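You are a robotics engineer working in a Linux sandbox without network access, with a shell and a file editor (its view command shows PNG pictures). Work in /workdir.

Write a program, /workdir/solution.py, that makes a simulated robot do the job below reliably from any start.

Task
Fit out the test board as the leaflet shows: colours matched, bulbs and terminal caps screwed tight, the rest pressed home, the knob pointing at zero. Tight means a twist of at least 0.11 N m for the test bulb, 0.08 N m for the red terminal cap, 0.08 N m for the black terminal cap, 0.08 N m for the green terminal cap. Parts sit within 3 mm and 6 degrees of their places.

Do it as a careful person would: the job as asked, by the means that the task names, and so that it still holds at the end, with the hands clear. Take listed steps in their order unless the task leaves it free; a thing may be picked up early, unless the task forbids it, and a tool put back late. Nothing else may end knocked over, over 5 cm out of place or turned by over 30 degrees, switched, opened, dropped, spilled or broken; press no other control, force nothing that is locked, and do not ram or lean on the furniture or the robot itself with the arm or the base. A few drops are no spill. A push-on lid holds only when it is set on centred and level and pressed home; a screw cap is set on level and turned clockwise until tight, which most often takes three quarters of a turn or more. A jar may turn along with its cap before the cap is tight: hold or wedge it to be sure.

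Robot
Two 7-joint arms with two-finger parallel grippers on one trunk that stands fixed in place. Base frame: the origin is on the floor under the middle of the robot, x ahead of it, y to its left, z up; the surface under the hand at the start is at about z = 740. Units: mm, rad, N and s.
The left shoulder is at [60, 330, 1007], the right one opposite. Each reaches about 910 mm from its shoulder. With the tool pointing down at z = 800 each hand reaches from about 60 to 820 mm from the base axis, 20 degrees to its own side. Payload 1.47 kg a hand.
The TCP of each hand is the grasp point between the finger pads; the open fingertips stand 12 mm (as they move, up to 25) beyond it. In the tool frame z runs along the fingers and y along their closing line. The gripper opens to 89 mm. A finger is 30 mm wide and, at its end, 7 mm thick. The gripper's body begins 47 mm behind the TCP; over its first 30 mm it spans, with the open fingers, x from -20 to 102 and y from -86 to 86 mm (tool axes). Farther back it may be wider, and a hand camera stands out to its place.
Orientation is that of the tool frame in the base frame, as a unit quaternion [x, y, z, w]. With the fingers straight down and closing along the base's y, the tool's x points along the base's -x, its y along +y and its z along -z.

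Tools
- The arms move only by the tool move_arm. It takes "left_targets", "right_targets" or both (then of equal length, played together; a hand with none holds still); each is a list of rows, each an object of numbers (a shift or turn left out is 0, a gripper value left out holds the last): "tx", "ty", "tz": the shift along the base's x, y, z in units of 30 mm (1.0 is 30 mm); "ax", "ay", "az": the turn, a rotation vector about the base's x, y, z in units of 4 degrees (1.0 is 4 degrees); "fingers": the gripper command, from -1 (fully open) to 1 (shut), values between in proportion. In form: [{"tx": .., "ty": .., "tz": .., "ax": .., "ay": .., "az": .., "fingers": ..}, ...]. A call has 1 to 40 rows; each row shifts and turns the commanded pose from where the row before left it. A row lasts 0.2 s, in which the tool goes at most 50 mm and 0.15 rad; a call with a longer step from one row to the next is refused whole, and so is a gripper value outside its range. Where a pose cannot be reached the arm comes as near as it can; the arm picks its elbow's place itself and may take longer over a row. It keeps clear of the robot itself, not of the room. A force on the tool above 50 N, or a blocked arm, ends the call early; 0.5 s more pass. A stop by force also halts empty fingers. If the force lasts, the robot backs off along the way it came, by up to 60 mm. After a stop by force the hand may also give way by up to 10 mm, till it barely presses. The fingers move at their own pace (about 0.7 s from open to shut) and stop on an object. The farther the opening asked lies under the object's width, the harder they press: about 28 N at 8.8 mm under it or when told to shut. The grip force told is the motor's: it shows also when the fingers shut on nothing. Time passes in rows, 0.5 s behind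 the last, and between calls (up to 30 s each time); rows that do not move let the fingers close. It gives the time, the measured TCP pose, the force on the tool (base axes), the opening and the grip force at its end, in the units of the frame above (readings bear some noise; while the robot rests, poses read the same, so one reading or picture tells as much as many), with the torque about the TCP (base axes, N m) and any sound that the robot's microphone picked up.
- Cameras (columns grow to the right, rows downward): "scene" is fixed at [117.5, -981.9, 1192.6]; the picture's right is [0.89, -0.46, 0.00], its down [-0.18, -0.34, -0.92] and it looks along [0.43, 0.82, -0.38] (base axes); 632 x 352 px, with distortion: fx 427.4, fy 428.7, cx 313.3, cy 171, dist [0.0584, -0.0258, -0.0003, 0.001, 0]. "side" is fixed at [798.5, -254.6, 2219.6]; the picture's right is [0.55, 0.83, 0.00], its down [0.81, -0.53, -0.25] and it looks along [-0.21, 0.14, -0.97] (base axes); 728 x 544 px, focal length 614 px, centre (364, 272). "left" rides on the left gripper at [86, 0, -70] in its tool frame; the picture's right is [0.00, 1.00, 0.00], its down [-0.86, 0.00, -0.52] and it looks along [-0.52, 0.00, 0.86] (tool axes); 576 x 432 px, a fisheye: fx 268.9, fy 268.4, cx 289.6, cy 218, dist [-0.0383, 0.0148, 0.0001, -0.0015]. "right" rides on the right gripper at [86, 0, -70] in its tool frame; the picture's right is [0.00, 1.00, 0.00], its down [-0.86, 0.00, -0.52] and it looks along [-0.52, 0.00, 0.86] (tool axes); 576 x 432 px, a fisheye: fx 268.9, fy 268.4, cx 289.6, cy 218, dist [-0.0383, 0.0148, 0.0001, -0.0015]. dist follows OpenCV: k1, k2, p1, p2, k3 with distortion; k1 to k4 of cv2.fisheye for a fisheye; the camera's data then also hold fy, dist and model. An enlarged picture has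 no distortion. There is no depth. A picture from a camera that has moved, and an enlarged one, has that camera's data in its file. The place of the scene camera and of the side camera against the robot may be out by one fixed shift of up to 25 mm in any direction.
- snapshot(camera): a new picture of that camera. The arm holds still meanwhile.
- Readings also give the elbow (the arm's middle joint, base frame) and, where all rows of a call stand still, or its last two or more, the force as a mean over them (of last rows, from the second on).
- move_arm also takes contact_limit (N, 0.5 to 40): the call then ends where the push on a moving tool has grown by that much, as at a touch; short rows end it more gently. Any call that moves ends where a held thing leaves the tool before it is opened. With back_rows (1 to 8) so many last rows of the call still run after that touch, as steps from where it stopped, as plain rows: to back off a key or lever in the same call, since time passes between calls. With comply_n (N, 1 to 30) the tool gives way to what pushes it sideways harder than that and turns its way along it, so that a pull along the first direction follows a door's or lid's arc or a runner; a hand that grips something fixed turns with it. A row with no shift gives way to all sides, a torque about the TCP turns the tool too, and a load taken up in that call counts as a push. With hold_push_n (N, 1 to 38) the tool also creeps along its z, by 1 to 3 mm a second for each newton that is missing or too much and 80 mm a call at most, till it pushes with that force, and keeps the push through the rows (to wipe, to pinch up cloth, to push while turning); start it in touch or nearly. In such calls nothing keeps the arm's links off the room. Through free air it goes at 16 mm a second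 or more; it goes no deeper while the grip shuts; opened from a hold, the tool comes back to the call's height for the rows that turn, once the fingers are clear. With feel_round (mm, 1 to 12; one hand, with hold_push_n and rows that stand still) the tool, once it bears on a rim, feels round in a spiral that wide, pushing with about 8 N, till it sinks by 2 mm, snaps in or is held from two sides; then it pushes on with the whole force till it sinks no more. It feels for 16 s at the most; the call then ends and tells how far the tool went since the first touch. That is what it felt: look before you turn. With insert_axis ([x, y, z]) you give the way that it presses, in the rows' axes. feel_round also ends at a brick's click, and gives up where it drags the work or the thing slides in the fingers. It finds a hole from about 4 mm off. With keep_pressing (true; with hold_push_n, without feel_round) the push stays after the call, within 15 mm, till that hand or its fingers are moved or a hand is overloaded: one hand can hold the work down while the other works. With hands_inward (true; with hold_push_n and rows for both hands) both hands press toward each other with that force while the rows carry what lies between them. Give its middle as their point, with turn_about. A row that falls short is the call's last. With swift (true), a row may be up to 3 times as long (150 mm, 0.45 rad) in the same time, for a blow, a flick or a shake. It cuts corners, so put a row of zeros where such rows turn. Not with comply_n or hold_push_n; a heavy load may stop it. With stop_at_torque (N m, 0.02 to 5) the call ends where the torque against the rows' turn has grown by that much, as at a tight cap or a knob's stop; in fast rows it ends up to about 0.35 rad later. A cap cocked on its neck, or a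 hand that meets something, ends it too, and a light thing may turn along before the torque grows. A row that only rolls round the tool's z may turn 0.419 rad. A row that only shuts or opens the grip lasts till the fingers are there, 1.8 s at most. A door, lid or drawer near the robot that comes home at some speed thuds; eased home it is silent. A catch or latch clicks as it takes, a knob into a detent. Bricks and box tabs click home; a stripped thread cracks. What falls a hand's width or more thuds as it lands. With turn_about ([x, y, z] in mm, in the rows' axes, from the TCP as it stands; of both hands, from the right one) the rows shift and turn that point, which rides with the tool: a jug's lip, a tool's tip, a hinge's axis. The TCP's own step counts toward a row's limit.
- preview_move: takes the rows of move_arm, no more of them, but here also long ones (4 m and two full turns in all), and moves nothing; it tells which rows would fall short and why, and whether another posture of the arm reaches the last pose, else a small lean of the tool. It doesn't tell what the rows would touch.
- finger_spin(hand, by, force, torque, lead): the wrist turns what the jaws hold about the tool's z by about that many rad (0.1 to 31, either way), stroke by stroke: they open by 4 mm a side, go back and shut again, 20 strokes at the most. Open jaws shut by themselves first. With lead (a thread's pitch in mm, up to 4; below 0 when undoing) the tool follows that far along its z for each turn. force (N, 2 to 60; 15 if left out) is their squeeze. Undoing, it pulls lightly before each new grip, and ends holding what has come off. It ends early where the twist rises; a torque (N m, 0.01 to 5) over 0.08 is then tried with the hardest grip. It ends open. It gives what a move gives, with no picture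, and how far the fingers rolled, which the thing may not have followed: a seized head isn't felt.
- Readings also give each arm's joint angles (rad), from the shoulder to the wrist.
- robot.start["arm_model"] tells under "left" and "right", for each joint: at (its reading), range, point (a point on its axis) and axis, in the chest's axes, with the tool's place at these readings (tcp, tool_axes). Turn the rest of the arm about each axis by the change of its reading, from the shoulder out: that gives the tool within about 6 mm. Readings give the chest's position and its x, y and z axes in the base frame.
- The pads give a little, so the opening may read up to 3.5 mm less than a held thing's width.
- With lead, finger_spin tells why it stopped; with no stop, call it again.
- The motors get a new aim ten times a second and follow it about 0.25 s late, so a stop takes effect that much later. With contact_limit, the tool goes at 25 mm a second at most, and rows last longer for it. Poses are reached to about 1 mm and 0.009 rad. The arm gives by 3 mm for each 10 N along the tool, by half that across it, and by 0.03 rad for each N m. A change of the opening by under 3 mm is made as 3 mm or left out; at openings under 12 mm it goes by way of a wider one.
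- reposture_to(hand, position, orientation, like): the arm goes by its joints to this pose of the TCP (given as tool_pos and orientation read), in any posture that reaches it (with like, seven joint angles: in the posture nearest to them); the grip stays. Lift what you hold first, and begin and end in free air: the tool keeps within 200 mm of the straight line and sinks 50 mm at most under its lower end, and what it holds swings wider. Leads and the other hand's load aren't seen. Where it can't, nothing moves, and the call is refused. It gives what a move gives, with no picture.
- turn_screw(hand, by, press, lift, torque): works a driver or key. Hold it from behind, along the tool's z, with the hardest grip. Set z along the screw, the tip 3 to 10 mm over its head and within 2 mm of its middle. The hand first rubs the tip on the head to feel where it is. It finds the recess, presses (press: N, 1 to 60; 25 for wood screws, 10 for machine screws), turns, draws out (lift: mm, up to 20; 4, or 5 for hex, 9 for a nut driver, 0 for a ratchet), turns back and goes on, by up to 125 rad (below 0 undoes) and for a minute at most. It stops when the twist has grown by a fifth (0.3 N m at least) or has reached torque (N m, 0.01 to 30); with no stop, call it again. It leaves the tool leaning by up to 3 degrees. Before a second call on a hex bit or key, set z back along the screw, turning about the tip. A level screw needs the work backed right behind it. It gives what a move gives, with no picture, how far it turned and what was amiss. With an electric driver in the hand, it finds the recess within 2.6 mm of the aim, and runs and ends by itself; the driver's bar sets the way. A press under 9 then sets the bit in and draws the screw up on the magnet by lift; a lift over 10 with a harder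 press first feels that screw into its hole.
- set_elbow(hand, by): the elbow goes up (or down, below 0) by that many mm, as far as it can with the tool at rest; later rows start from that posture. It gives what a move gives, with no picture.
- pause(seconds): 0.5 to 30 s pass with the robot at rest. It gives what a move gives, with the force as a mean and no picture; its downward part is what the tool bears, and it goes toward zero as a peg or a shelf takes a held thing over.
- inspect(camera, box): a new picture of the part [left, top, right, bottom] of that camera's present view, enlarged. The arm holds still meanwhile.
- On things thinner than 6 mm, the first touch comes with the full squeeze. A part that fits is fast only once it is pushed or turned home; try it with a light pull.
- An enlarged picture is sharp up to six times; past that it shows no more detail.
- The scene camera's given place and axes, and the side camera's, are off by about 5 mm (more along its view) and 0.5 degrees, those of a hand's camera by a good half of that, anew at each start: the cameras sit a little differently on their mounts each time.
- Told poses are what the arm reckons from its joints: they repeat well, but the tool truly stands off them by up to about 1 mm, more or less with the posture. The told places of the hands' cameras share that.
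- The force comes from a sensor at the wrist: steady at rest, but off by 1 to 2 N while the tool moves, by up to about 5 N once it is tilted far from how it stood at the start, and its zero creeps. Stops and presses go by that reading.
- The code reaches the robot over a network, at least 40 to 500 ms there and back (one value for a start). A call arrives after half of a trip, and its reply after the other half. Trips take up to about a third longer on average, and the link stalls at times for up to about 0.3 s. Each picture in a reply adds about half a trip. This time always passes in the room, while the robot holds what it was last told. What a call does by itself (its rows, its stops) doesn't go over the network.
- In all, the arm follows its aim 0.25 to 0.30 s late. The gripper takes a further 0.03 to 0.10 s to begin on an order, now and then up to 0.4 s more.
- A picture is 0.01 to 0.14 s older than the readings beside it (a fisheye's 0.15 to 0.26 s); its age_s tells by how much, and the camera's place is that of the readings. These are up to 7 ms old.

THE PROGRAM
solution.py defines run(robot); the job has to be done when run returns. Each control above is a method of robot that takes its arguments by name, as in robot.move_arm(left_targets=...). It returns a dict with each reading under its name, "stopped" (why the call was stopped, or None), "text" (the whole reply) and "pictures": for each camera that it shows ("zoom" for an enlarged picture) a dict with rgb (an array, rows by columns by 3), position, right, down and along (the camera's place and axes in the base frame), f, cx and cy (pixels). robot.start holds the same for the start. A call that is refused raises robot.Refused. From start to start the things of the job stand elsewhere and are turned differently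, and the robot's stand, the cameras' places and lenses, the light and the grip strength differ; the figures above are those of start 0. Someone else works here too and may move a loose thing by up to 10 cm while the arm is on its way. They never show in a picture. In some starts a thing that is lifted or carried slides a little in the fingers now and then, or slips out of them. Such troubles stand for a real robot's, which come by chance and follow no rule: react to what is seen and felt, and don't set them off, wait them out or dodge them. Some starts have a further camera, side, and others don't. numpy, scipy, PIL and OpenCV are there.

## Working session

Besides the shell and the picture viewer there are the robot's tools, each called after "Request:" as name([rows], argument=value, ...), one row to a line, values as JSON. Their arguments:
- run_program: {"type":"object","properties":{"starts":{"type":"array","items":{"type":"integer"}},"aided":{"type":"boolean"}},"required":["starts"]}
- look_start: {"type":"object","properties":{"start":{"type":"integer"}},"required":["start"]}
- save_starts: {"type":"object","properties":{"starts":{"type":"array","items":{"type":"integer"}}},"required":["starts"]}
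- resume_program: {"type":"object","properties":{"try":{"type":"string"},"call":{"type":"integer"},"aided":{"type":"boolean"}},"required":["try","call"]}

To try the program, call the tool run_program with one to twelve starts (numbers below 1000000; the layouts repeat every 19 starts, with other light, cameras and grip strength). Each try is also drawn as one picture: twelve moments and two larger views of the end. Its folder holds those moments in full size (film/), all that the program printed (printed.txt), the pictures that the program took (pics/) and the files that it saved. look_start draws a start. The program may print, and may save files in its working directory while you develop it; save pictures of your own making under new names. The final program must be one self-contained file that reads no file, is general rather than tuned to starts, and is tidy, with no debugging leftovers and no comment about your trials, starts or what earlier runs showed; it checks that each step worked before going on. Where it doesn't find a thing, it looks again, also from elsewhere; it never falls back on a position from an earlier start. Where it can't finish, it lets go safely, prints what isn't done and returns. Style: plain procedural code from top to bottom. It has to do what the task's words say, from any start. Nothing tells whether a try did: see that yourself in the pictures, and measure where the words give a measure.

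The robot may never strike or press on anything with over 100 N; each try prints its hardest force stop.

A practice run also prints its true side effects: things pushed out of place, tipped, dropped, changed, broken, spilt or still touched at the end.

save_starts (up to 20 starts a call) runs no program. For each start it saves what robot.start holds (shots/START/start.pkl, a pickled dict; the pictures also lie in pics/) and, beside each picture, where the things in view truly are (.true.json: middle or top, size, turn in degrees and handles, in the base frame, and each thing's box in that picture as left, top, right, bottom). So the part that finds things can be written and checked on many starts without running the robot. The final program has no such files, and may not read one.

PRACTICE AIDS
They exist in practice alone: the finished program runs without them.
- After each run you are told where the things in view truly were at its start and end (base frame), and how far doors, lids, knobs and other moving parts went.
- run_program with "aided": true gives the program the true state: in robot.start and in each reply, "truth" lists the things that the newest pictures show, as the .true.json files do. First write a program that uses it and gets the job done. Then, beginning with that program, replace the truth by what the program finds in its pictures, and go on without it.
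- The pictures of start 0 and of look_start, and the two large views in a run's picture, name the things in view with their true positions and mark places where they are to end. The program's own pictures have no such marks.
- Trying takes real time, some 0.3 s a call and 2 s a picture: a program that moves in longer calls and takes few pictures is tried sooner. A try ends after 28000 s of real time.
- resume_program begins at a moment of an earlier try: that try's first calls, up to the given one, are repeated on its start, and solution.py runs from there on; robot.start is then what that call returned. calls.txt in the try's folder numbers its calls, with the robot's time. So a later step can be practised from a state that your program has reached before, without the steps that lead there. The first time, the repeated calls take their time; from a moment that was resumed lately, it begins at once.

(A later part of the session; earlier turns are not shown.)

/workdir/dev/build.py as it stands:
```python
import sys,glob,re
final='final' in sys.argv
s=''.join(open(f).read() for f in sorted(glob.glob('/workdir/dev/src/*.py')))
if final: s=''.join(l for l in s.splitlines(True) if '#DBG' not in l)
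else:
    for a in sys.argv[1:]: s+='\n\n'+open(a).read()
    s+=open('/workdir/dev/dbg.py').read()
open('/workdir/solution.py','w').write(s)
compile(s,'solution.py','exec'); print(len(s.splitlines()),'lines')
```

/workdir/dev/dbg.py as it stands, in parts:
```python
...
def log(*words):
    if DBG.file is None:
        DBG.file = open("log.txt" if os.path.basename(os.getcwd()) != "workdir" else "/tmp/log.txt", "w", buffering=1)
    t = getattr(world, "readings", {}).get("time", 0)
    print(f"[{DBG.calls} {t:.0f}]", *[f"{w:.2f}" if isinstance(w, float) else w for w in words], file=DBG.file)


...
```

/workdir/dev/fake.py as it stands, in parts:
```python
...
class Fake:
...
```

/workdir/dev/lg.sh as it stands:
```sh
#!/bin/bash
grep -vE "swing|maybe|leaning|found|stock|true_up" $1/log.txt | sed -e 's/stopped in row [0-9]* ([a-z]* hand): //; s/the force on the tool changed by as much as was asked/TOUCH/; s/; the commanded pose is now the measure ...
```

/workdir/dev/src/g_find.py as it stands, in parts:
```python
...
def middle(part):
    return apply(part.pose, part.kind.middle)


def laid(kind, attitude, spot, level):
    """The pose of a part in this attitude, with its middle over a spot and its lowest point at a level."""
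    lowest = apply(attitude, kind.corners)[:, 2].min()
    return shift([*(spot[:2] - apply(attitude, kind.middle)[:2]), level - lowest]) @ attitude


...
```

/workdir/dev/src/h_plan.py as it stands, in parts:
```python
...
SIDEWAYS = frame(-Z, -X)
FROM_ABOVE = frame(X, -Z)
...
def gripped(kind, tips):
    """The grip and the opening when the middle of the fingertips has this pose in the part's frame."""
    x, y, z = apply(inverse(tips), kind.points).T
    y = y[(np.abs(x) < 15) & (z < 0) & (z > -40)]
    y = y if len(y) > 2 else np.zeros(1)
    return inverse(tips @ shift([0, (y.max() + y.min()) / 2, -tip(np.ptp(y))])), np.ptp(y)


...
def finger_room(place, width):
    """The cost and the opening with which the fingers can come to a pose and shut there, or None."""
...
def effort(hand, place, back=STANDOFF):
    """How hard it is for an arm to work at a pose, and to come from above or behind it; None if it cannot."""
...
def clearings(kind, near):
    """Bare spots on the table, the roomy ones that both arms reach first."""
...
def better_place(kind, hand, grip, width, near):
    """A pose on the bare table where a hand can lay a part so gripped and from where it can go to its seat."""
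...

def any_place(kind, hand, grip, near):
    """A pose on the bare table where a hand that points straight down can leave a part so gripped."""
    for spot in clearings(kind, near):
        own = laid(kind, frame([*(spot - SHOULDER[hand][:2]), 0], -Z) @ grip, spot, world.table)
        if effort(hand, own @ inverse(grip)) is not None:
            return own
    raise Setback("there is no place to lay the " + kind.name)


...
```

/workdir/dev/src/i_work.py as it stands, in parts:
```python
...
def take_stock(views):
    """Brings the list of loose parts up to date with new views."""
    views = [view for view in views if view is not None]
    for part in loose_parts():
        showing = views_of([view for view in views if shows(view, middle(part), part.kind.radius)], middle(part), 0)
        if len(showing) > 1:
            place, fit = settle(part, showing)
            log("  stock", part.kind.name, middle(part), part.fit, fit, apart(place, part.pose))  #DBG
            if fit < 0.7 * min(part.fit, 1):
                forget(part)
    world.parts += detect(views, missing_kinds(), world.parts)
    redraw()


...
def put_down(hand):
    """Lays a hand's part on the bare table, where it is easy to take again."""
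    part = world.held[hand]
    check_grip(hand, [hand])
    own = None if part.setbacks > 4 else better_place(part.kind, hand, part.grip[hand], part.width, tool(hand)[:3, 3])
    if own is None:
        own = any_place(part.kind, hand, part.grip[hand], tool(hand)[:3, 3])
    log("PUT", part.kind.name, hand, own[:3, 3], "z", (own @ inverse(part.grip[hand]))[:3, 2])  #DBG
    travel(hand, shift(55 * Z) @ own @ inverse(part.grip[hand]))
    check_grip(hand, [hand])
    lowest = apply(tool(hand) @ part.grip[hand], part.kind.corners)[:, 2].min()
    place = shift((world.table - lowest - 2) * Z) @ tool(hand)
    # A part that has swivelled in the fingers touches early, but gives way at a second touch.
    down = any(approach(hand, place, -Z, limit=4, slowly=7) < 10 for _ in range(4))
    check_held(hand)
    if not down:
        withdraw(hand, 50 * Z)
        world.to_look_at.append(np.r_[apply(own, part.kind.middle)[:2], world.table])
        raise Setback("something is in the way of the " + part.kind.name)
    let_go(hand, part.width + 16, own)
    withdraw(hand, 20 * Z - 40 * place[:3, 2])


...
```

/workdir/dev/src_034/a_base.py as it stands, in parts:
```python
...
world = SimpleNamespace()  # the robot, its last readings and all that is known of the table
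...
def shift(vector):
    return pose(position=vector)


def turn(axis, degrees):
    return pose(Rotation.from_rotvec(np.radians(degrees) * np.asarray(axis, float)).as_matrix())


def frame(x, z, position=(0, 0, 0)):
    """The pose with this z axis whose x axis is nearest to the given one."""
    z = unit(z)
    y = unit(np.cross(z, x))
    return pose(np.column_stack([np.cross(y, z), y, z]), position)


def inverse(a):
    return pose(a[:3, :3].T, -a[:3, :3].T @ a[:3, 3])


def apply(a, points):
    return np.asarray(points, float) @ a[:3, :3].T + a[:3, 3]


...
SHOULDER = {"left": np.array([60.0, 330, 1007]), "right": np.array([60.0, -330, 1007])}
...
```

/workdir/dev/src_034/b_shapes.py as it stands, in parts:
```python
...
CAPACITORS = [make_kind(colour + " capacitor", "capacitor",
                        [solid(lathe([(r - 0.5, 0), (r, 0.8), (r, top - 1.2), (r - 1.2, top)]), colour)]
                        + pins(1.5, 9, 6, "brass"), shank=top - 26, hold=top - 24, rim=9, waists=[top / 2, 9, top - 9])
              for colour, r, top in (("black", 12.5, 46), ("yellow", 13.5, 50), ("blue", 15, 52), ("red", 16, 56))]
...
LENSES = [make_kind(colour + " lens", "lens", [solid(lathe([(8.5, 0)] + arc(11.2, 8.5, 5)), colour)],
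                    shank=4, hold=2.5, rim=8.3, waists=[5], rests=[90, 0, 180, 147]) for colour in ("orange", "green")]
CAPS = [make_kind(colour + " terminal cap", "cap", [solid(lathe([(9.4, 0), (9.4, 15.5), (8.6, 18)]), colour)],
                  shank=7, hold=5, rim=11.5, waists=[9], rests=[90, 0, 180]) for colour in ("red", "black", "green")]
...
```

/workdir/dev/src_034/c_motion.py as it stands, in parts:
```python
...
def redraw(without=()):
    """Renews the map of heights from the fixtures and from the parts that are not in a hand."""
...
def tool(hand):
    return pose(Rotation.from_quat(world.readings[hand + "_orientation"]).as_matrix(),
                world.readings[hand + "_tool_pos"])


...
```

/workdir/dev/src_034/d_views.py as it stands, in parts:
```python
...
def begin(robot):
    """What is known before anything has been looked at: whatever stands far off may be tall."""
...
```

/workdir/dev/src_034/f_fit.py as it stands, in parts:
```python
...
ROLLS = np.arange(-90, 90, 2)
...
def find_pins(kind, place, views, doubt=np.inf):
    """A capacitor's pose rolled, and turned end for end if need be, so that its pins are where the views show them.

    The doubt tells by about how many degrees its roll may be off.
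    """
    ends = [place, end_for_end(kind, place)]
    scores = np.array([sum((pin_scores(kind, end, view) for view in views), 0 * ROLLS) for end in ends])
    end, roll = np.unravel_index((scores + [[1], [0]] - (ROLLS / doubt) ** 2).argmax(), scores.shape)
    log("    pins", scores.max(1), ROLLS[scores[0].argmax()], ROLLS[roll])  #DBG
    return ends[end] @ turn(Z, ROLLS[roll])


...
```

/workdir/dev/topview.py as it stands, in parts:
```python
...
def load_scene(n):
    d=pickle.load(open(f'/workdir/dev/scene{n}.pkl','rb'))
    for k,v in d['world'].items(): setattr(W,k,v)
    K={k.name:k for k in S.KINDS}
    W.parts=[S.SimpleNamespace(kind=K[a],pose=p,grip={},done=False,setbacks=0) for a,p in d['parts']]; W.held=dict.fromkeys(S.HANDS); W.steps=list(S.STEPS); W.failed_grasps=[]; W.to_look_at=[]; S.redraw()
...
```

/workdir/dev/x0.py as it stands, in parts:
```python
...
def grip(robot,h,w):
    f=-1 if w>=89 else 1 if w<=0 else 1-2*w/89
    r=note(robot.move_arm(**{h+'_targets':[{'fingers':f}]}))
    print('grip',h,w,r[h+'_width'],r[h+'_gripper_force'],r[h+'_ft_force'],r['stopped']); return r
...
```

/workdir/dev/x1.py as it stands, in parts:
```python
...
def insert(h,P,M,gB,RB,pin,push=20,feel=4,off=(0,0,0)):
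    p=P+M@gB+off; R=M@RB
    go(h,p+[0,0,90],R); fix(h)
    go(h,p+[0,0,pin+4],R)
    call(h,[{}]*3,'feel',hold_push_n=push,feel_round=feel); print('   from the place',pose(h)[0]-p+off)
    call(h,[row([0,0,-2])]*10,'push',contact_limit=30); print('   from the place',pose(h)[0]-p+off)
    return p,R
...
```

```bash
cd /workdir && for r in runs/034_start* runs/031_start* runs/039_start*; do bash dev/lg.sh $r | grep -B1 -E "grip .*capacitor .* 2 fit" | grep pins | cut -c1-80; done | awk '{$1="";$2="";$3="";print}' | paste - - - - - - | head -60
```

```text
   [ 8.76 -1.59] 2 2	   [ 5.24 -0.96] 0 0	   [ 9.7 -1.59] 0 0	   [ 3.56 -1.23] -2 0	   [ 9.29 -1.52] 2 2	   [ 4.8 -1.37] 0 0
   [ 7.82 -1.2 ] 0 0	   [ 3.07 -2.07] 4 0	   [ 7.18 -1.38] 2 2	   [ 1.83 -1.88] -2 0	   [ 9.46 -1.47] 0 0	   [ 6.27 -1.43] 0 0
   [ 7.62 -1.57] 0 0	   [ 1.83 -1.49] 8 0	   [ 9.9 -1.07] -4 -4	   [ 4.38 -1.46] 0 0	   [ 8.61 -1.74] -6 -6	   [ 6.32 -1.64] 2 2
   [ 8.99 -1.54] -2 -2	   [ 4.63 -1.38] 0 0	   [ 6.75 -1.46] 2 2	   [ 4.23 -1.66] 0 0	   [ 8.33 -1.26] -2 -2	   [ 4.67 -1.76] 0 0
   [ 8.32 -1.31] -4 -4	   [ 5.01 -1.76] -2 0	   [ 8.75 -1.67] 0 0	   [ 4.92 -1.45] 0 0	   [ 6.63 -1.49] 0 0	   [ 3.43 -1.36] -2 -2
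   [ 3.51 -1.53] 4 2	   [ 3.54 -1.62] 8 4	   [ 8.82 -1.15] 0 0	   [ 4.67 -1.79] 0 0	   [ 8.27 -1.43] 0 0	   [ 4.59 -1.53] 0 0
   [ 9.45 -1.37] 0 0	   [ 7.22 -1.26] 0 0	   [ 8.46 -1.44] 0 0	   [ 6.25 -1.33] 0 0	   [ 8.84 -0.94] 0 0	   [ 3.63 -1.82] 0 0
   [ 7.6 -1.62] 0 0	   [ 2.45 -1.28] 0 0	   [ 9.52 -1.63] 0 0	   [ 4.5 -1.13] 0 0	   [ 9.12 -1.4 ] 0 0	   [ 4.49 -1.58] -2 -2
   [ 7.44 -1.01] 0 0	   [ 3.69 -2.51] 0 0	   [ 7.38 -1.1 ] -4 -4	   [ 4.79 -1.75] 0 0	   [ 7.83 -1.55] -2 -2	   [ 4.86 -1.62] 0 0
   [ 7.66 -1.35] 0 0	   [ 6.5 -1.5] 2 2	   [ 7.34 -1.08] 0 0	   [ 4.63 -2.21] 0 0	   [ 7.99 -1.13] -8 -8	   [ 6.63 -1.79] 4 2
   [ 9.57 -1.45] 0 0	   [ 5.73 -1.64] -2 -2	   [ 8.17 -1.46] 2 2	   [ 4.64 -1.58] 0 0	   [ 8.05 -1.02] -2 -2	   [ 3.19 -2.25] 2 0
   [ 8.82 -1.28] -4 -4	   [ 2.4 -1.39] -2 -2	   [ 8.73 -1.37] -4 -4	   [ 5.79 -1.67] 2 2	   [ 8.35 -1.44] 0 0	   [ 5.24 -1.2 ] 0 0
   [ 9.22 -1.47] 4 4	   [ 4.09 -2.06] -2 -2	   [ 9.5 -1.13] -6 -6	   [ 3.13 -1.95] 0 0	   [ 9.64 -1.53] 0 0	   [ 7.14 -0.86] 0 0
   [ 9.7 -1.44] 0 0	   [ 4.99 -1.54] 0 0	   [ 7.76 -1.22] -6 -6	   [ 3.08 -1.24] 4 0	   [ 7.9 -1.32] 2 2	   [ 4.78 -1.52] -6 0
   [ 8.63 -1.46] 0 0	   [ 3.08 -1.53] 0 0	   [ 6.35 -1.42] 0 0	   [ 3.87 -1.39] -2 0	   [ 8.62 -1.17] -2 -2	   [ 3.49 -1.97] 4 2
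   [ 6.85 -1.24] 0 0	   [ 2.9 -1.16] 0 0	   [ 8.07 -1.52] 0 0	   [ 3.69 -1.69] 0 0	   [ 6.94 -1.3 ] 0 0	   [ 2.51 -1.57] 2 2
   [ 7.88 -1.18] -4 -4	   [ 4.14 -2.25] -2 -2	   [ 9.8 -1.34] 2 2	   [ 6.48 -1.87] 0 0	   [ 8.69 -1.59] 0 0	   [ 5.3 -1.69] 0 0
   [ 7.62 -1.44] -2 -2	   [ 3.44 -1.37] 0 0	   [ 9.43 -0.71] 0 0	   [ 2.04 -1.7 ] 2 2	   [ 8.1 -1.07] 0 0	   [ 4.51 -1.14] 0 0
   [ 4.64 -0.8 ] 6 4	   [ 9.36 -1.62] -4 -4	   [ 6.51 -0.84] 0 0	   [ 8.98 -1.54] 0 0	   [ 3.18 -1.45] -2 -2	   [ 7.44 -1.27] -6 -6
   [ 4.3 -2.15] 0 0	   [ 7.59 -1.4 ] 2 2	   [ 3.82 -1.64] 0 0	   [ 8.76 -1.66] 0 0	   [ 5.12 -1.52] 0 0	   [ 5.03 -1.61] 6 6
   [ 8.34 -1.48] 0 0	   [ 4.59 -1.66] 0 0	   [ 0.24 -0.68] -28 2	   [ 8.71 -1.28] 2 2	   [ 8.36 -1.13] -2 0	   [ 8.54 -1.73] 0 0
   [ 5.58 -1.14] 0 0	   [ 9.24 -1.39] 0 0	   [ 5.09 -1.27] 0 0	   [ 8.76 -1.48] 0 0	   [ 4.01 -1.33] 0 0	   [ 5.54 -2.07] -58 0
   [ 5.19 -1.59] 26 6	   [ 8.93 -0.84] 20 20				
```

```bash
cd /workdir && cat dev/lg.sh; for r in runs/034_start* runs/031_start* runs/039_start*; do grep -h "stock" $r/log.txt | head -3; done | head -8; cat dev/dbg.py | head -70
```

```text
#!/bin/bash
grep -vE "swing|maybe|leaning|found|stock|true_up" $1/log.txt | sed -e 's/stopped in row [0-9]* ([a-z]* hand): //; s/the force on the tool changed by as much as was asked/TOUCH/; s/; the commanded pose is now the measured one//; s/it sank and bears again, or is held from two sides/SANK/; s/the [a-z]* tool went since the first touch/went/; s/> move_arm//; s/.contact_limit.: /cl/; s/.hold_push_n.: /push/; s/.feel_round.: /feel/; s/stops so far: [0-9]*, the hardest at [0-9]* N//; s/  */ /g' | cut -c1-200
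[83 163]   stock link [517.97 166.84 746.3 ] 0.99 0.99 (np.float64(1.1376667682494939), np.float64(0.6647579121621081))
[83 163]   stock black capacitor [659.22 261.38 774.82] 0.48 0.14 (np.float64(3.3066667703243167), np.float64(90.18629626694204))
[83 163]   stock link [680.95 175.64 746.38] 1.24 1.36 (np.float64(0.31391012890579667), np.float64(0.4831845977909242))
[278 732]   stock link [434.09 128.64 746.46] 1.04 1.04 (np.float64(0.5314761780330381), np.float64(2.421707218649393))
[278 732]   stock red capacitor [572.54 405.41 756.3 ] 1.18 1.15 (np.float64(0.4700581575847182), np.float64(3.96498719458344))
[293 672]   stock link [411.6  169.25 746.04] 1.31 1.09 (np.float64(1.5206740823410192), np.float64(0.8845156542719593))
[293 672]   stock link [367.77 383.92 746.08] 1.22 1.02 (np.float64(0.8363121625687558), np.float64(0.28912448232158955))
[293 672]   stock link [700.97 460.92 745.99] 1.38 1.35 (np.float64(0.7486420147859953), np.float64(0.09565691421388756))


import pickle, traceback, time, os
np.set_printoptions(precision=2, suppress=True, linewidth=200)
DBG = SimpleNamespace(file=None, views=[], calls=0, events=[])


def log(*words):
    if DBG.file is None:
        DBG.file = open("log.txt" if os.path.basename(os.getcwd()) != "workdir" else "/tmp/log.txt", "w", buffering=1)
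    t = getattr(world, "readings", {}).get("time", 0)
    print(f"[{DBG.calls} {t:.0f}]", *[f"{w:.2f}" if isinstance(w, float) else w for w in words], file=DBG.file)


def record(name, arguments, reply):
    DBG.calls += 1
    extra = " | ".join(l for l in reply["text"].split("\n") if not l.startswith(("left_", "right_", "chest", "time", "left joints", "right joints", "stops so far")))
    if name != "inspect" and (extra.strip() or name not in ("move_arm", "reposture_to") or len(arguments) > 1 and name == "move_arm"):
        hand = arguments.get("hand") or ("left" if "left_targets" in arguments else "right")
        log("   >", name, hand, {k: v for k, v in arguments.items() if "targets" not in k and k not in ("hand", "like", "position", "orientation", "insert_axis")}, tool(hand)[:3, 3], "F", reply.get(hand + "_ft_force"),
            "w", opening(hand), extra.replace("; the commanded pose now lies on the row's line, as far along as the tool got", "")[:260])


def record_view(view):
    view.call = DBG.calls
    view.number = len(DBG.views)
    DBG.views.append(SimpleNamespace(**{k: v for k, v in vars(view).items() if k != "rgb"}))


def event(name, **data):
    with open("events.pkl" if os.path.basename(os.getcwd()) != "workdir" else "/tmp/events.pkl", "ab") as f:
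        pickle.dump(dict(name=name, call=DBG.calls, **data), f)


job = run


def run(robot):
    try:
        job(robot)
    except Exception:
        log(traceback.format_exc())
        print(traceback.format_exc()[-600:])
    pickle.dump(dict(views=DBG.views, mount=world.mount, mount_error=world.mount_error), open("views.pkl", "wb"))
    print("cpu", round(time.process_time()))
```

```bash
cd /workdir && python3 - <<'E'
import re,glob
for f in sorted(glob.glob('runs/03[1-9]_start*/log.txt')):
    for l in open(f):
        m=re.search(r'stock (.*) \[(.*)\] ([\d.-]+) ([\d.-]+) \(np.float64\(([\d.e-]+)\), np.float64\(([\d.e-]+)',l)
        if m:
            a,b,d,r=map(float,m.groups()[2:])
            if b>=0.7*min(a,1) and d>2.5: print(f[5:20],l.split(']')[0],m.group(1),a,b,round(d,1),round(r))
E
```

```text
031_start90/log [84 182 bulb 1.15 1.03 2.6 3
031_start90/log [197 465 bulb 1.13 1.17 6.9 4
032_start0/log. [156 355 bulb 1.24 1.05 2.8 3
032_start0/log. [708 1560 red terminal cap 1.35 1.25 18.8 180
032_start0/log. [866 1897 fuse 0.49 0.45 4.7 1
032_start0/log. [975 2190 red terminal cap 1.35 1.24 19.5 180
032_start0/log. [975 2190 green terminal cap 1.33 1.35 18.7 180
032_start0/log. [1095 2439 green terminal cap 1.33 1.26 19.6 180
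032_start2/log. [625 1110 black terminal cap 1.03 0.9 3.8 0
032_start2/log. [980 1791 black terminal cap 1.09 1.04 19.8 180
033_start0/log. [458 960 orange lens 1.24 0.91 3.0 6
033_start1/log. [694 1400 bulb 1.23 1.05 3.7 4
034_start109/lo [83 163 bulb 1.23 1.04 3.5 3
034_start109/lo [196 461 bulb 1.23 1.01 3.8 4
034_start109/lo [208 487 bulb 1.23 1.07 3.2 3
034_start109/lo [1121 2397 black capacitor 0.71 0.9 4.7 90
035_start109/lo [76 146 bulb 1.19 0.92 3.1 4
035_start109/lo [82 163 bulb 1.19 1.07 3.6 4
035_start109/lo [82 163 black capacitor 0.74 0.79 5.2 91
035_start109/lo [97 189 bulb 1.0 1.15 3.2 3
035_start109/lo [141 304 bulb 1.19 1.05 3.7 4
035_start109/lo [161 356 bulb 1.19 1.05 3.6 4
035_start109/lo [175 380 bulb 1.19 1.07 3.4 4
035_start109/lo [175 380 black capacitor 0.8 0.78 4.7 89
035_start128/lo [92 174 bulb 0.99 1.07 3.9 4
035_start128/lo [196 368 bulb 0.99 1.1 7.7 5
035_start166/lo [91 171 bulb 0.96 1.19 4.0 6
035_start166/lo [99 199 bulb 1.24 0.83 3.2 3
035_start166/lo [99 199 bulb 0.96 0.91 4.4 7
036_start109/lo [92 179 bulb 1.07 1.2 2.8 4
036_start109/lo [109 223 bulb 1.07 1.23 3.3 3
036_start109/lo [125 266 bulb 1.07 1.2 3.1 3
036_start109/lo [141 308 bulb 1.07 1.21 3.2 3
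036_start109/lo [157 351 bulb 1.07 1.23 2.7 4
036_start109/lo [173 391 bulb 1.07 1.23 3.2 3
036_start109/lo [189 437 bulb 1.07 1.17 2.8 4
036_start109/lo [222 520 bulb 1.07 1.2 2.9 3
036_start128/lo [76 137 bulb 1.07 0.71 7.8 6
036_start128/lo [167 349 bulb 1.05 1.11 3.1 0
036_start128/lo [241 525 bulb 1.05 1.11 3.0 0
036_start185/lo [76 138 bulb 1.02 1.09 10.7 9
036_start185/lo [92 170 bulb 1.02 1.0 11.3 9
039_start109/lo [76 148 bulb 1.23 1.06 2.9 3
039_start109/lo [92 184 black capacitor 0.8 0.86 8.2 91
039_start109/lo [92 184 bulb 1.13 1.19 4.1 4
039_start128/lo [91 172 black capacitor 0.73 0.82 8.3 90
039_start147/lo [76 168 bulb 1.12 1.06 3.7 2
039_start147/lo [91 206 bulb 1.12 1.09 3.6 2
039_start185/lo [91 171 black capacitor 0.69 0.78 9.0 90
039_start185/lo [91 171 bulb 1.02 1.17 2.8 4
039_start185/lo [106 195 bulb 1.02 1.19 2.8 4
039_start185/lo [112 211 bulb 1.02 1.16 2.6 4
039_start185/lo [126 234 bulb 1.02 1.1 3.1 4
```

```bash
cd /workdir && cp -r dev/src dev/src_039 && python3 - <<'E'
import re
def sub(f,a,b):
    s=open(f).read(); assert s.count(a)==1,(f,a,s.count(a)); open(f,'w').write(s.replace(a,b))
sub('dev/src/f_fit.py','''    end, roll = np.unravel_index((scores + [[1], [0]] - (ROLLS / doubt) ** 2).argmax(), scores.shape)
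''','''    end = (scores.max(1) + [1, 0]).argmax()
    roll = (scores[end] - np.minimum((ROLLS / doubt) ** 2, 3)).argmax()
''')
sub('dev/src/f_fit.py','''    The doubt tells by about how many degrees its roll may be off.
''','''    The doubt tells by about how many degrees its roll may be off, unless the views clearly show more.
''')
sub('dev/src/i_work.py','''            if fit < 0.7 * min(part.fit, 1):
''','''            if fit < 0.7 * min(part.fit, 1) or np.linalg.norm(apply(place, part.kind.middle) - middle(part)) > 5:
''')
sub('dev/src/h_plan.py','''def any_place(kind, hand, grip, near):
    """A pose on the bare table where a hand that points straight down can leave a part so gripped."""
    for spot in clearings(kind, near):
        own = laid(kind, frame([*(spot - SHOULDER[hand][:2]), 0], -Z) @ grip, spot, world.table)
        if effort(hand, own @ inverse(grip)) is not None:
            return own
''','''def any_place(kind, hand, grip, width, near):
    """A pose on the bare table where a hand can leave a part so gripped, with as short a way to topple as may be."""
    def height(tilt):
        return apply(laid(kind, FROM_ABOVE @ turn(Y, tilt) @ grip, near, 0), kind.middle)[2] + abs(tilt) / 15

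    for tilt, spot in product(sorted(range(-30, 61, 15), key=height), clearings(kind, near)):
        own = laid(kind, frame([*(spot - SHOULDER[hand][:2]), 0], -Z) @ turn(Y, tilt) @ grip, spot, world.table)
        place = own @ inverse(grip)
        if (tilt == 0 or finger_room(shift(0.5 * Z) @ place, width)) and effort(hand, place) is not None:
            return own
''')
sub('dev/src/i_work.py','''    own = None if part.setbacks > 4 else better_place(part.kind, hand, part.grip[hand], part.width, tool(hand)[:3, 3])
    if own is None:
        own = any_place(part.kind, hand, part.grip[hand], tool(hand)[:3, 3])
''','''    holding = part.kind, hand, part.grip[hand], part.width, tool(hand)[:3, 3]
    own = None if part.setbacks > 4 else better_place(*holding)
    own = any_place(*holding) if own is None else own
''')
E
cat dev/dry.py | head -80; cat dev/dryall.sh
```

```text
"""dry run of the whole job on saved scenes with a kinematic robot and perfect perception"""
import sys; sys.path.insert(0,'/workdir/dev')
from topview import *
from fake import Fake
import time
class F(Fake):
    verbose=False
    def move_arm(s,**k):
        r=super().move_arm(**k); r['text']=''
        if 'feel_round' in k:
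            h=[h for h in S.HANDS if h+'_targets' in k][0]; s.put(h,S.shift(-(W.held[h].kind.entry+2)*S.Z)@s.pose(h)); r['text']='heard: snap'
        elif 'hold_push_n' in k: r['text']=''
        return r
    def finger_spin(s,hand,**k): s.r=dict(s.r,text='rose to the torque'); s.n+=1; return s.r
def shuts_on(h,w): W.robot.r[h+'_width']=w; W.readings=W.robot.r; return True
S.shuts_on=shuts_on
S.refine=lambda kind,place,*a:(place,1.0)
S.aim_pointer=S.find_bore=lambda *a:a[-2]; S.examine=lambda p,v:(p.pose,1.0)
S.press_home=S.screw_tight=lambda *a:(True,0); S.turn_to_zero=lambda *a:True; S.find_pins=lambda k,p,*a:p; S.map_fixtures=lambda v:None
_drag=S.drag
def drag(g):
    g.part.pose=S.shift(g.way)@g.part.pose; _drag(g)
S.drag=drag
def sink(h,goal,*a): S.nudge(h,goal+2.5*S.Z-S.tool(h)[:3,3]); W.sounds=["snap"]
S.sink=sink
S.event=lambda *a,**k:None
for n in map(int,sys.argv[1:]):
    S.DBG.file=open(f'/tmp/dry{n}.txt','w',buffering=1)
    robot=F(n); S.begin(robot); load_scene(n); t=time.time(); truth_parts=list(W.parts)
    def stock(v):
        for p in truth_parts:
            if not any(p is q for q in W.parts) and p.pose is not None: W.parts.append(p)
        S.redraw()
    S.take_stock=stock
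    for p in W.parts: p.fit=1.0
    bad=[]; S.persist(S.make_safe)
    while W.steps:
        if not S.persist(S.advance,W.steps[0][0]): bad.append(W.steps[0][0].name)
        W.steps.pop(0)
    for h in S.HANDS: S.rest(h)
    print(n,'calls',robot.n,'time',round(robot.r['time']),'cpu',round(time.time()-t),bad,flush=True)
cd /workdir; export OMP_NUM_THREADS=1
python3 dev/dry.py 0 2 4 6 8 10 12 14 16 18 > /tmp/d1.txt 2>&1 &
python3 dev/dry.py 1 3 5 7 9 11 13 15 17 > /tmp/d2.txt 2>&1
wait; cat /tmp/d1.txt /tmp/d2.txt | uniq -c | cut -c1-160
```

```bash
cd /workdir && python3 dev/build.py && cat > /tmp/t_any.py <<'E'
import sys; sys.path.insert(0,'/workdir/dev')
from topview import *
from fake import Fake
import time, numpy as np
S.event=lambda *a,**k:None
for n in (14,3):
    robot=Fake(n); S.begin(robot); load_scene(n); S.redraw()
    for kind in (S.FUSE,S.BULB,S.CAPACITORS[0],S.LINK,S.KNOB,S.LENSES[0],S.CAPS[0]):
        for use,tips in (("axial",S.shift(kind.hold*S.Z)@S.FROM_ABOVE),("side",S.shift((kind.shank-15)*S.Z)@S.SIDEWAYS@S.shift(4.4*S.Z))):
            grip,w=S.gripped(kind,tips); t=time.time()
            try:
                own=S.any_place(kind,"left",grip,w,np.array([430.,0,900])); p=own@S.inverse(grip)
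                print(n,kind.name,use,own[:3,3].round(),"tool z",p[:3,2].round(2),"axis",own[:3,2].round(2),round(time.time()-t,1))
            except S.Setback as e: print(kind.name,use,e)
E
OMP_NUM_THREADS=1 python3 /tmp/t_any.py
```

```text
2379 lines
14 fuse axial [ 352. -246.  749.] tool z [ 0.32 -0.63 -0.71] axis [-0.32  0.63  0.71] 0.1
14 fuse side [354.  -9. 752.] tool z [ 0.  0. -1.] axis [-0.66  0.76  0.  ] 0.1
14 bulb axial [ 378. -313.  749.] tool z [ 0.38 -0.78 -0.5 ] axis [-0.38  0.78  0.5 ] 0.1
14 bulb side [374. -31. 751.] tool z [-0.17  0.2  -0.97] axis [-0.63  0.73  0.26] 0.1
14 black capacitor axial [ 357. -256.  750.] tool z [ 0.39 -0.77 -0.5 ] axis [-0.39  0.77  0.5 ] 0.1
14 black capacitor side [362. -18. 752.] tool z [ 0.  0. -1.] axis [-0.66  0.76  0.  ] 0.1
14 link axial [366. -91. 749.] tool z [ 0.42 -0.57 -0.71] axis [-0.42  0.57  0.71] 0.1
14 link side [367.  -8. 746.] tool z [ 0.  0. -1.] axis [-0.67  0.74  0.  ] 0.1
14 knob axial [364.  -4. 740.] tool z [ 0.  0. -1.] axis [0. 0. 1.] 0.1
14 knob side [370. -11. 756.] tool z [ 0.  0. -1.] axis [-0.67  0.74  0.  ] 0.1
14 orange lens axial [364.  -4. 740.] tool z [ 0.  0. -1.] axis [0. 0. 1.] 0.1
14 orange lens side [369. -10. 748.] tool z [ 0.  0. -1.] axis [-0.67  0.74  0.  ] 0.1
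14 red terminal cap axial [364.  -4. 740.] tool z [ 0.  0. -1.] axis [0. 0. 1.] 0.1
14 red terminal cap side [370. -11. 749.] tool z [ 0.  0. -1.] axis [-0.67  0.74  0.  ] 0.1
3 fuse axial [ 352. -120.  749.] tool z [ 0.39 -0.59 -0.71] axis [-0.39  0.59  0.71] 0.1
3 fuse side [354. -37. 752.] tool z [ 0.  0. -1.] axis [-0.63  0.78  0.  ] 0.1
3 bulb axial [ 368. -143.  749.] tool z [ 0.47 -0.73 -0.5 ] axis [-0.47  0.73  0.5 ] 0.1
3 bulb side [373. -60. 751.] tool z [-0.16  0.2  -0.97] axis [-0.6   0.75  0.26] 0.1
3 black capacitor axial [ 359. -129.  750.] tool z [ 0.47 -0.73 -0.5 ] axis [-0.47  0.73  0.5 ] 0.1
3 black capacitor side [362. -46. 752.] tool z [ 0.  0. -1.] axis [-0.63  0.78  0.  ] 0.1
3 link axial [ 366. -105.  749.] tool z [ 0.41 -0.58 -0.71] axis [-0.41  0.58  0.71] 0.1
3 link side [367. -22. 746.] tool z [ 0.  0. -1.] axis [-0.66  0.75  0.  ] 0.1
3 knob axial [364. -18. 740.] tool z [ 0.  0. -1.] axis [0. 0. 1.] 0.1
3 knob side [370. -25. 756.] tool z [ 0.  0. -1.] axis [-0.66  0.75  0.  ] 0.1
3 orange lens axial [364.  -4. 740.] tool z [ 0.  0. -1.] axis [0. 0. 1.] 0.1
3 orange lens side [369. -10. 748.] tool z [ 0.  0. -1.] axis [-0.67  0.74  0.  ] 0.1
3 red terminal cap axial [364.  -4. 740.] tool z [ 0.  0. -1.] axis [0. 0. 1.] 0.1
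3 red terminal cap side [370. -11. 749.] tool z [ 0.  0. -1.] axis [-0.67  0.74  0.  ] 0.1
```

Request:
run_program(starts=[204,223,242,261])

```text
start 204: the program ran to its end; ended at 2052 s after 1003 calls; force stops 0; side effects: none; picture: runs/040_start204/film.png
truly, at the start (base frame, mm): test bulb middle [718.0, 431.0, 759.0], turned 6.0 degrees; test bulb middle [679.0, 300.0, 758.0], turned -49.0 degrees; fuse carrier middle [652.0, -396.0, 754.0], turned -126.0 degrees; fuse carrier middle [561.0, -314.0, 752.0], turned -115.0 degrees; black capacitor middle [661.0, 256.0, 776.0], turned -160.0 degrees; shorting link middle [518.0, 167.0, 746.0], turned -114.0 degrees; yellow capacitor middle [382.0, -159.0, 753.0], turned 72.0 degrees; shorting link middle [680.0, 175.0, 746.0], turned 110.0 degrees; blue capacitor middle [415.0, 161.0, 755.0], turned -151.0 degrees; shorting link middle [333.0, 246.0, 746.0], turned -36.0 degrees; red capacitor middle [358.0, 79.0, 756.0], turned -7.0 degrees; shorting link middle [395.0, 420.0, 746.0], turned -110.0 degrees; regulator knob middle [561.0, -407.0, 749.0], turned -61.0 degrees; orange lens middle [608.0, -517.0, 748.0], turned -158.0 degrees; green lens middle [472.0, -593.0, 748.0], turned 92.0 degrees; red terminal cap middle [476.0, -266.0, 749.0], turned 6.0 degrees
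truly, at the end (base frame, mm): test bulb middle [599.0, 85.0, 816.0], turned 48.0 degrees; test bulb middle [599.0, 5.0, 816.0], turned 20.0 degrees; fuse carrier middle [596.0, -200.0, 797.0], turned 90.0 degrees; fuse carrier middle [597.0, -145.0, 796.0], turned 90.0 degrees; black capacitor middle [531.0, 93.0, 805.0], turned -90.0 degrees; shorting link middle [448.0, -75.0, 793.0], turned -89.0 degrees; yellow capacitor middle [531.0, 37.0, 807.0], turned 90.0 degrees; shorting link middle [466.0, 37.0, 793.0], turned 90.0 degrees; blue capacitor middle [531.0, -18.0, 808.0], turned -90.0 degrees; shorting link middle [447.0, 93.0, 793.0], turned -90.0 degrees; red capacitor middle [531.0, -74.0, 810.0], turned -90.0 degrees; shorting link middle [467.0, -19.0, 793.0], turned 90.0 degrees; regulator knob middle [517.0, -149.0, 786.0], turned -90.0 degrees; orange lens middle [537.0, -211.0, 783.0], turned -124.0 degrees; green lens middle [499.0, -211.0, 783.0], turned 125.0 degrees; red terminal cap middle [451.0, -127.0, 791.0], turned -17.0 degrees
Setback: the black capacitor has to be taken otherwise
Setback: the bulb cannot be reached
The board is fitted out.
cpu 159

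start 223: the program ran to its end; ended at 2080 s after 975 calls; force stops 0; side effects: none; picture: runs/040_start223/film.png
truly, at the start (base frame, mm): test bulb middle [719.0, 430.0, 759.0], turned 6.0 degrees; test bulb middle [679.0, 299.0, 758.0], turned -49.0 degrees; fuse carrier middle [652.0, -396.0, 754.0], turned -126.0 degrees; fuse carrier middle [561.0, -314.0, 752.0], turned -115.0 degrees; black capacitor middle [661.0, 256.0, 776.0], turned -160.0 degrees; shorting link middle [518.0, 166.0, 746.0], turned -114.0 degrees; yellow capacitor middle [382.0, -159.0, 753.0], turned 72.0 degrees; shorting link middle [680.0, 175.0, 746.0], turned 110.0 degrees; blue capacitor middle [415.0, 161.0, 755.0], turned -151.0 degrees; shorting link middle [333.0, 245.0, 746.0], turned -36.0 degrees; red capacitor middle [358.0, 79.0, 756.0], turned -7.0 degrees; shorting link middle [395.0, 420.0, 746.0], turned -110.0 degrees; regulator knob middle [561.0, -407.0, 749.0], turned -61.0 degrees; orange lens middle [607.0, -518.0, 748.0], turned -158.0 degrees; green lens middle [472.0, -593.0, 748.0], turned 92.0 degrees; red terminal cap middle [476.0, -267.0, 749.0], turned 6.0 degrees
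truly, at the end (base frame, mm): test bulb middle [599.0, 85.0, 816.0], turned 58.0 degrees; test bulb middle [599.0, 5.0, 816.0], turned 110.0 degrees; fuse carrier middle [596.0, -200.0, 797.0], turned 90.0 degrees; fuse carrier middle [597.0, -145.0, 796.0], turned 90.0 degrees; black capacitor middle [531.0, 93.0, 805.0], turned 90.0 degrees; shorting link middle [447.0, -75.0, 793.0], turned -90.0 degrees; yellow capacitor middle [531.0, 37.0, 807.0], turned 90.0 degrees; shorting link middle [466.0, 37.0, 793.0], turned 90.0 degrees; blue capacitor middle [531.0, -19.0, 808.0], turned -90.0 degrees; shorting link middle [447.0, 93.0, 793.0], turned -90.0 degrees; red capacitor middle [531.0, -74.0, 810.0], turned -90.0 degrees; shorting link middle [466.0, -19.0, 793.0], turned 90.0 degrees; regulator knob middle [517.0, -149.0, 786.0], turned -90.0 degrees; orange lens middle [537.0, -211.0, 783.0], turned -130.0 degrees; green lens middle [499.0, -211.0, 783.0], turned 89.0 degrees; red terminal cap middle [451.0, -127.0, 791.0], turned -44.0 degrees
Setback: the yellow capacitor did not go in
Setback: the right hand was stopped on its way
Setback: the green terminal cap slipped out of the fingers
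The board is fitted out.
cpu 133

start 242: the program ran to its end; ended at 2179 s after 1018 calls; force stops 1, the hardest at 50 N; side effects: none; picture: runs/040_start242/film.png
truly, at the start (base frame, mm): test bulb middle [718.0, 431.0, 759.0], turned 6.0 degrees; test bulb middle [679.0, 300.0, 758.0], turned -49.0 degrees; fuse carrier middle [652.0, -396.0, 754.0], turned -126.0 degrees; fuse carrier middle [561.0, -314.0, 752.0], turned -115.0 degrees; black capacitor middle [661.0, 255.0, 776.0], turned -160.0 degrees; shorting link middle [518.0, 167.0, 746.0], turned -114.0 degrees; yellow capacitor middle [382.0, -159.0, 753.0], turned 72.0 degrees; shorting link middle [680.0, 175.0, 746.0], turned 110.0 degrees; blue capacitor middle [415.0, 161.0, 755.0], turned -151.0 degrees; shorting link middle [333.0, 246.0, 746.0], turned -36.0 degrees; red capacitor middle [358.0, 79.0, 756.0], turned -7.0 degrees; shorting link middle [395.0, 420.0, 746.0], turned -110.0 degrees; regulator knob middle [561.0, -407.0, 749.0], turned -61.0 degrees; orange lens middle [608.0, -517.0, 748.0], turned -158.0 degrees; green lens middle [472.0, -593.0, 748.0], turned 92.0 degrees; red terminal cap middle [476.0, -266.0, 749.0], turned 6.0 degrees
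truly, at the end (base frame, mm): test bulb middle [599.0, 5.0, 816.0], turned 59.0 degrees; test bulb middle [599.0, 85.0, 816.0], turned 123.0 degrees; fuse carrier middle [596.0, -200.0, 796.0], turned 90.0 degrees; fuse carrier middle [597.0, -145.0, 796.0], turned 90.0 degrees; black capacitor middle [531.0, 94.0, 805.0], turned -90.0 degrees; shorting link middle [448.0, -75.0, 793.0], turned -90.0 degrees; yellow capacitor middle [531.0, 37.0, 807.0], turned 90.0 degrees; shorting link middle [447.0, 93.0, 793.0], turned 90.0 degrees; blue capacitor middle [531.0, -19.0, 808.0], turned -90.0 degrees; shorting link middle [466.0, 37.0, 793.0], turned -90.0 degrees; red capacitor middle [531.0, -75.0, 810.0], turned -90.0 degrees; shorting link middle [467.0, -19.0, 793.0], turned 90.0 degrees; regulator knob middle [517.0, -149.0, 786.0], turned -90.0 degrees; orange lens middle [537.0, -211.0, 783.0], turned -158.0 degrees; green lens middle [499.0, -211.0, 783.0], turned 122.0 degrees; red terminal cap middle [451.0, -127.0, 791.0], turned -43.0 degrees
Setback: the yellow capacitor could not be picked up
Setback: the link has to be taken otherwise
The board is fitted out.
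cpu 145

start 261: the program ran to its end; ended at 2318 s after 954 calls; force stops 0; side effects: none; picture: runs/040_start261/film.png
truly, at the start (base frame, mm): test bulb middle [719.0, 430.0, 759.0], turned 6.0 degrees; test bulb middle [679.0, 299.0, 758.0], turned -49.0 degrees; fuse carrier middle [652.0, -396.0, 754.0], turned -126.0 degrees; fuse carrier middle [561.0, -314.0, 752.0], turned -115.0 degrees; black capacitor middle [661.0, 255.0, 776.0], turned -160.0 degrees; shorting link middle [518.0, 166.0, 746.0], turned -114.0 degrees; yellow capacitor middle [382.0, -159.0, 753.0], turned 72.0 degrees; shorting link middle [680.0, 175.0, 746.0], turned 110.0 degrees; blue capacitor middle [415.0, 161.0, 755.0], turned -151.0 degrees; shorting link middle [333.0, 245.0, 746.0], turned -36.0 degrees; red capacitor middle [358.0, 79.0, 756.0], turned -7.0 degrees; shorting link middle [395.0, 420.0, 746.0], turned -110.0 degrees; regulator knob middle [561.0, -407.0, 749.0], turned -61.0 degrees; orange lens middle [607.0, -518.0, 748.0], turned -158.0 degrees; green lens middle [472.0, -593.0, 748.0], turned 92.0 degrees; red terminal cap middle [476.0, -267.0, 749.0], turned 6.0 degrees
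truly, at the end (base frame, mm): test bulb middle [599.0, 5.0, 816.0], turned 59.0 degrees; test bulb middle [599.0, 85.0, 816.0], turned -176.0 degrees; fuse carrier middle [596.0, -200.0, 796.0], turned 90.0 degrees; fuse carrier middle [596.0, -145.0, 796.0], turned 90.0 degrees; black capacitor middle [531.0, 93.0, 805.0], turned 90.0 degrees; shorting link middle [447.0, -75.0, 793.0], turned -90.0 degrees; yellow capacitor middle [531.0, 37.0, 807.0], turned 90.0 degrees; shorting link middle [466.0, 37.0, 793.0], turned 90.0 degrees; blue capacitor middle [531.0, -19.0, 808.0], turned 90.0 degrees; shorting link middle [447.0, 93.0, 793.0], turned -90.0 degrees; red capacitor middle [531.0, -74.0, 810.0], turned -90.0 degrees; shorting link middle [466.0, -19.0, 793.0], turned 90.0 degrees; regulator knob middle [517.0, -149.0, 786.0], turned -90.0 degrees; orange lens middle [537.0, -211.0, 783.0], turned -157.0 degrees; green lens middle [499.0, -211.0, 783.0], turned 156.0 degrees; red terminal cap middle [451.0, -127.0, 791.0], turned -48.0 degrees
Setback: the blue capacitor could not be picked up
The board is fitted out.
cpu 143
```

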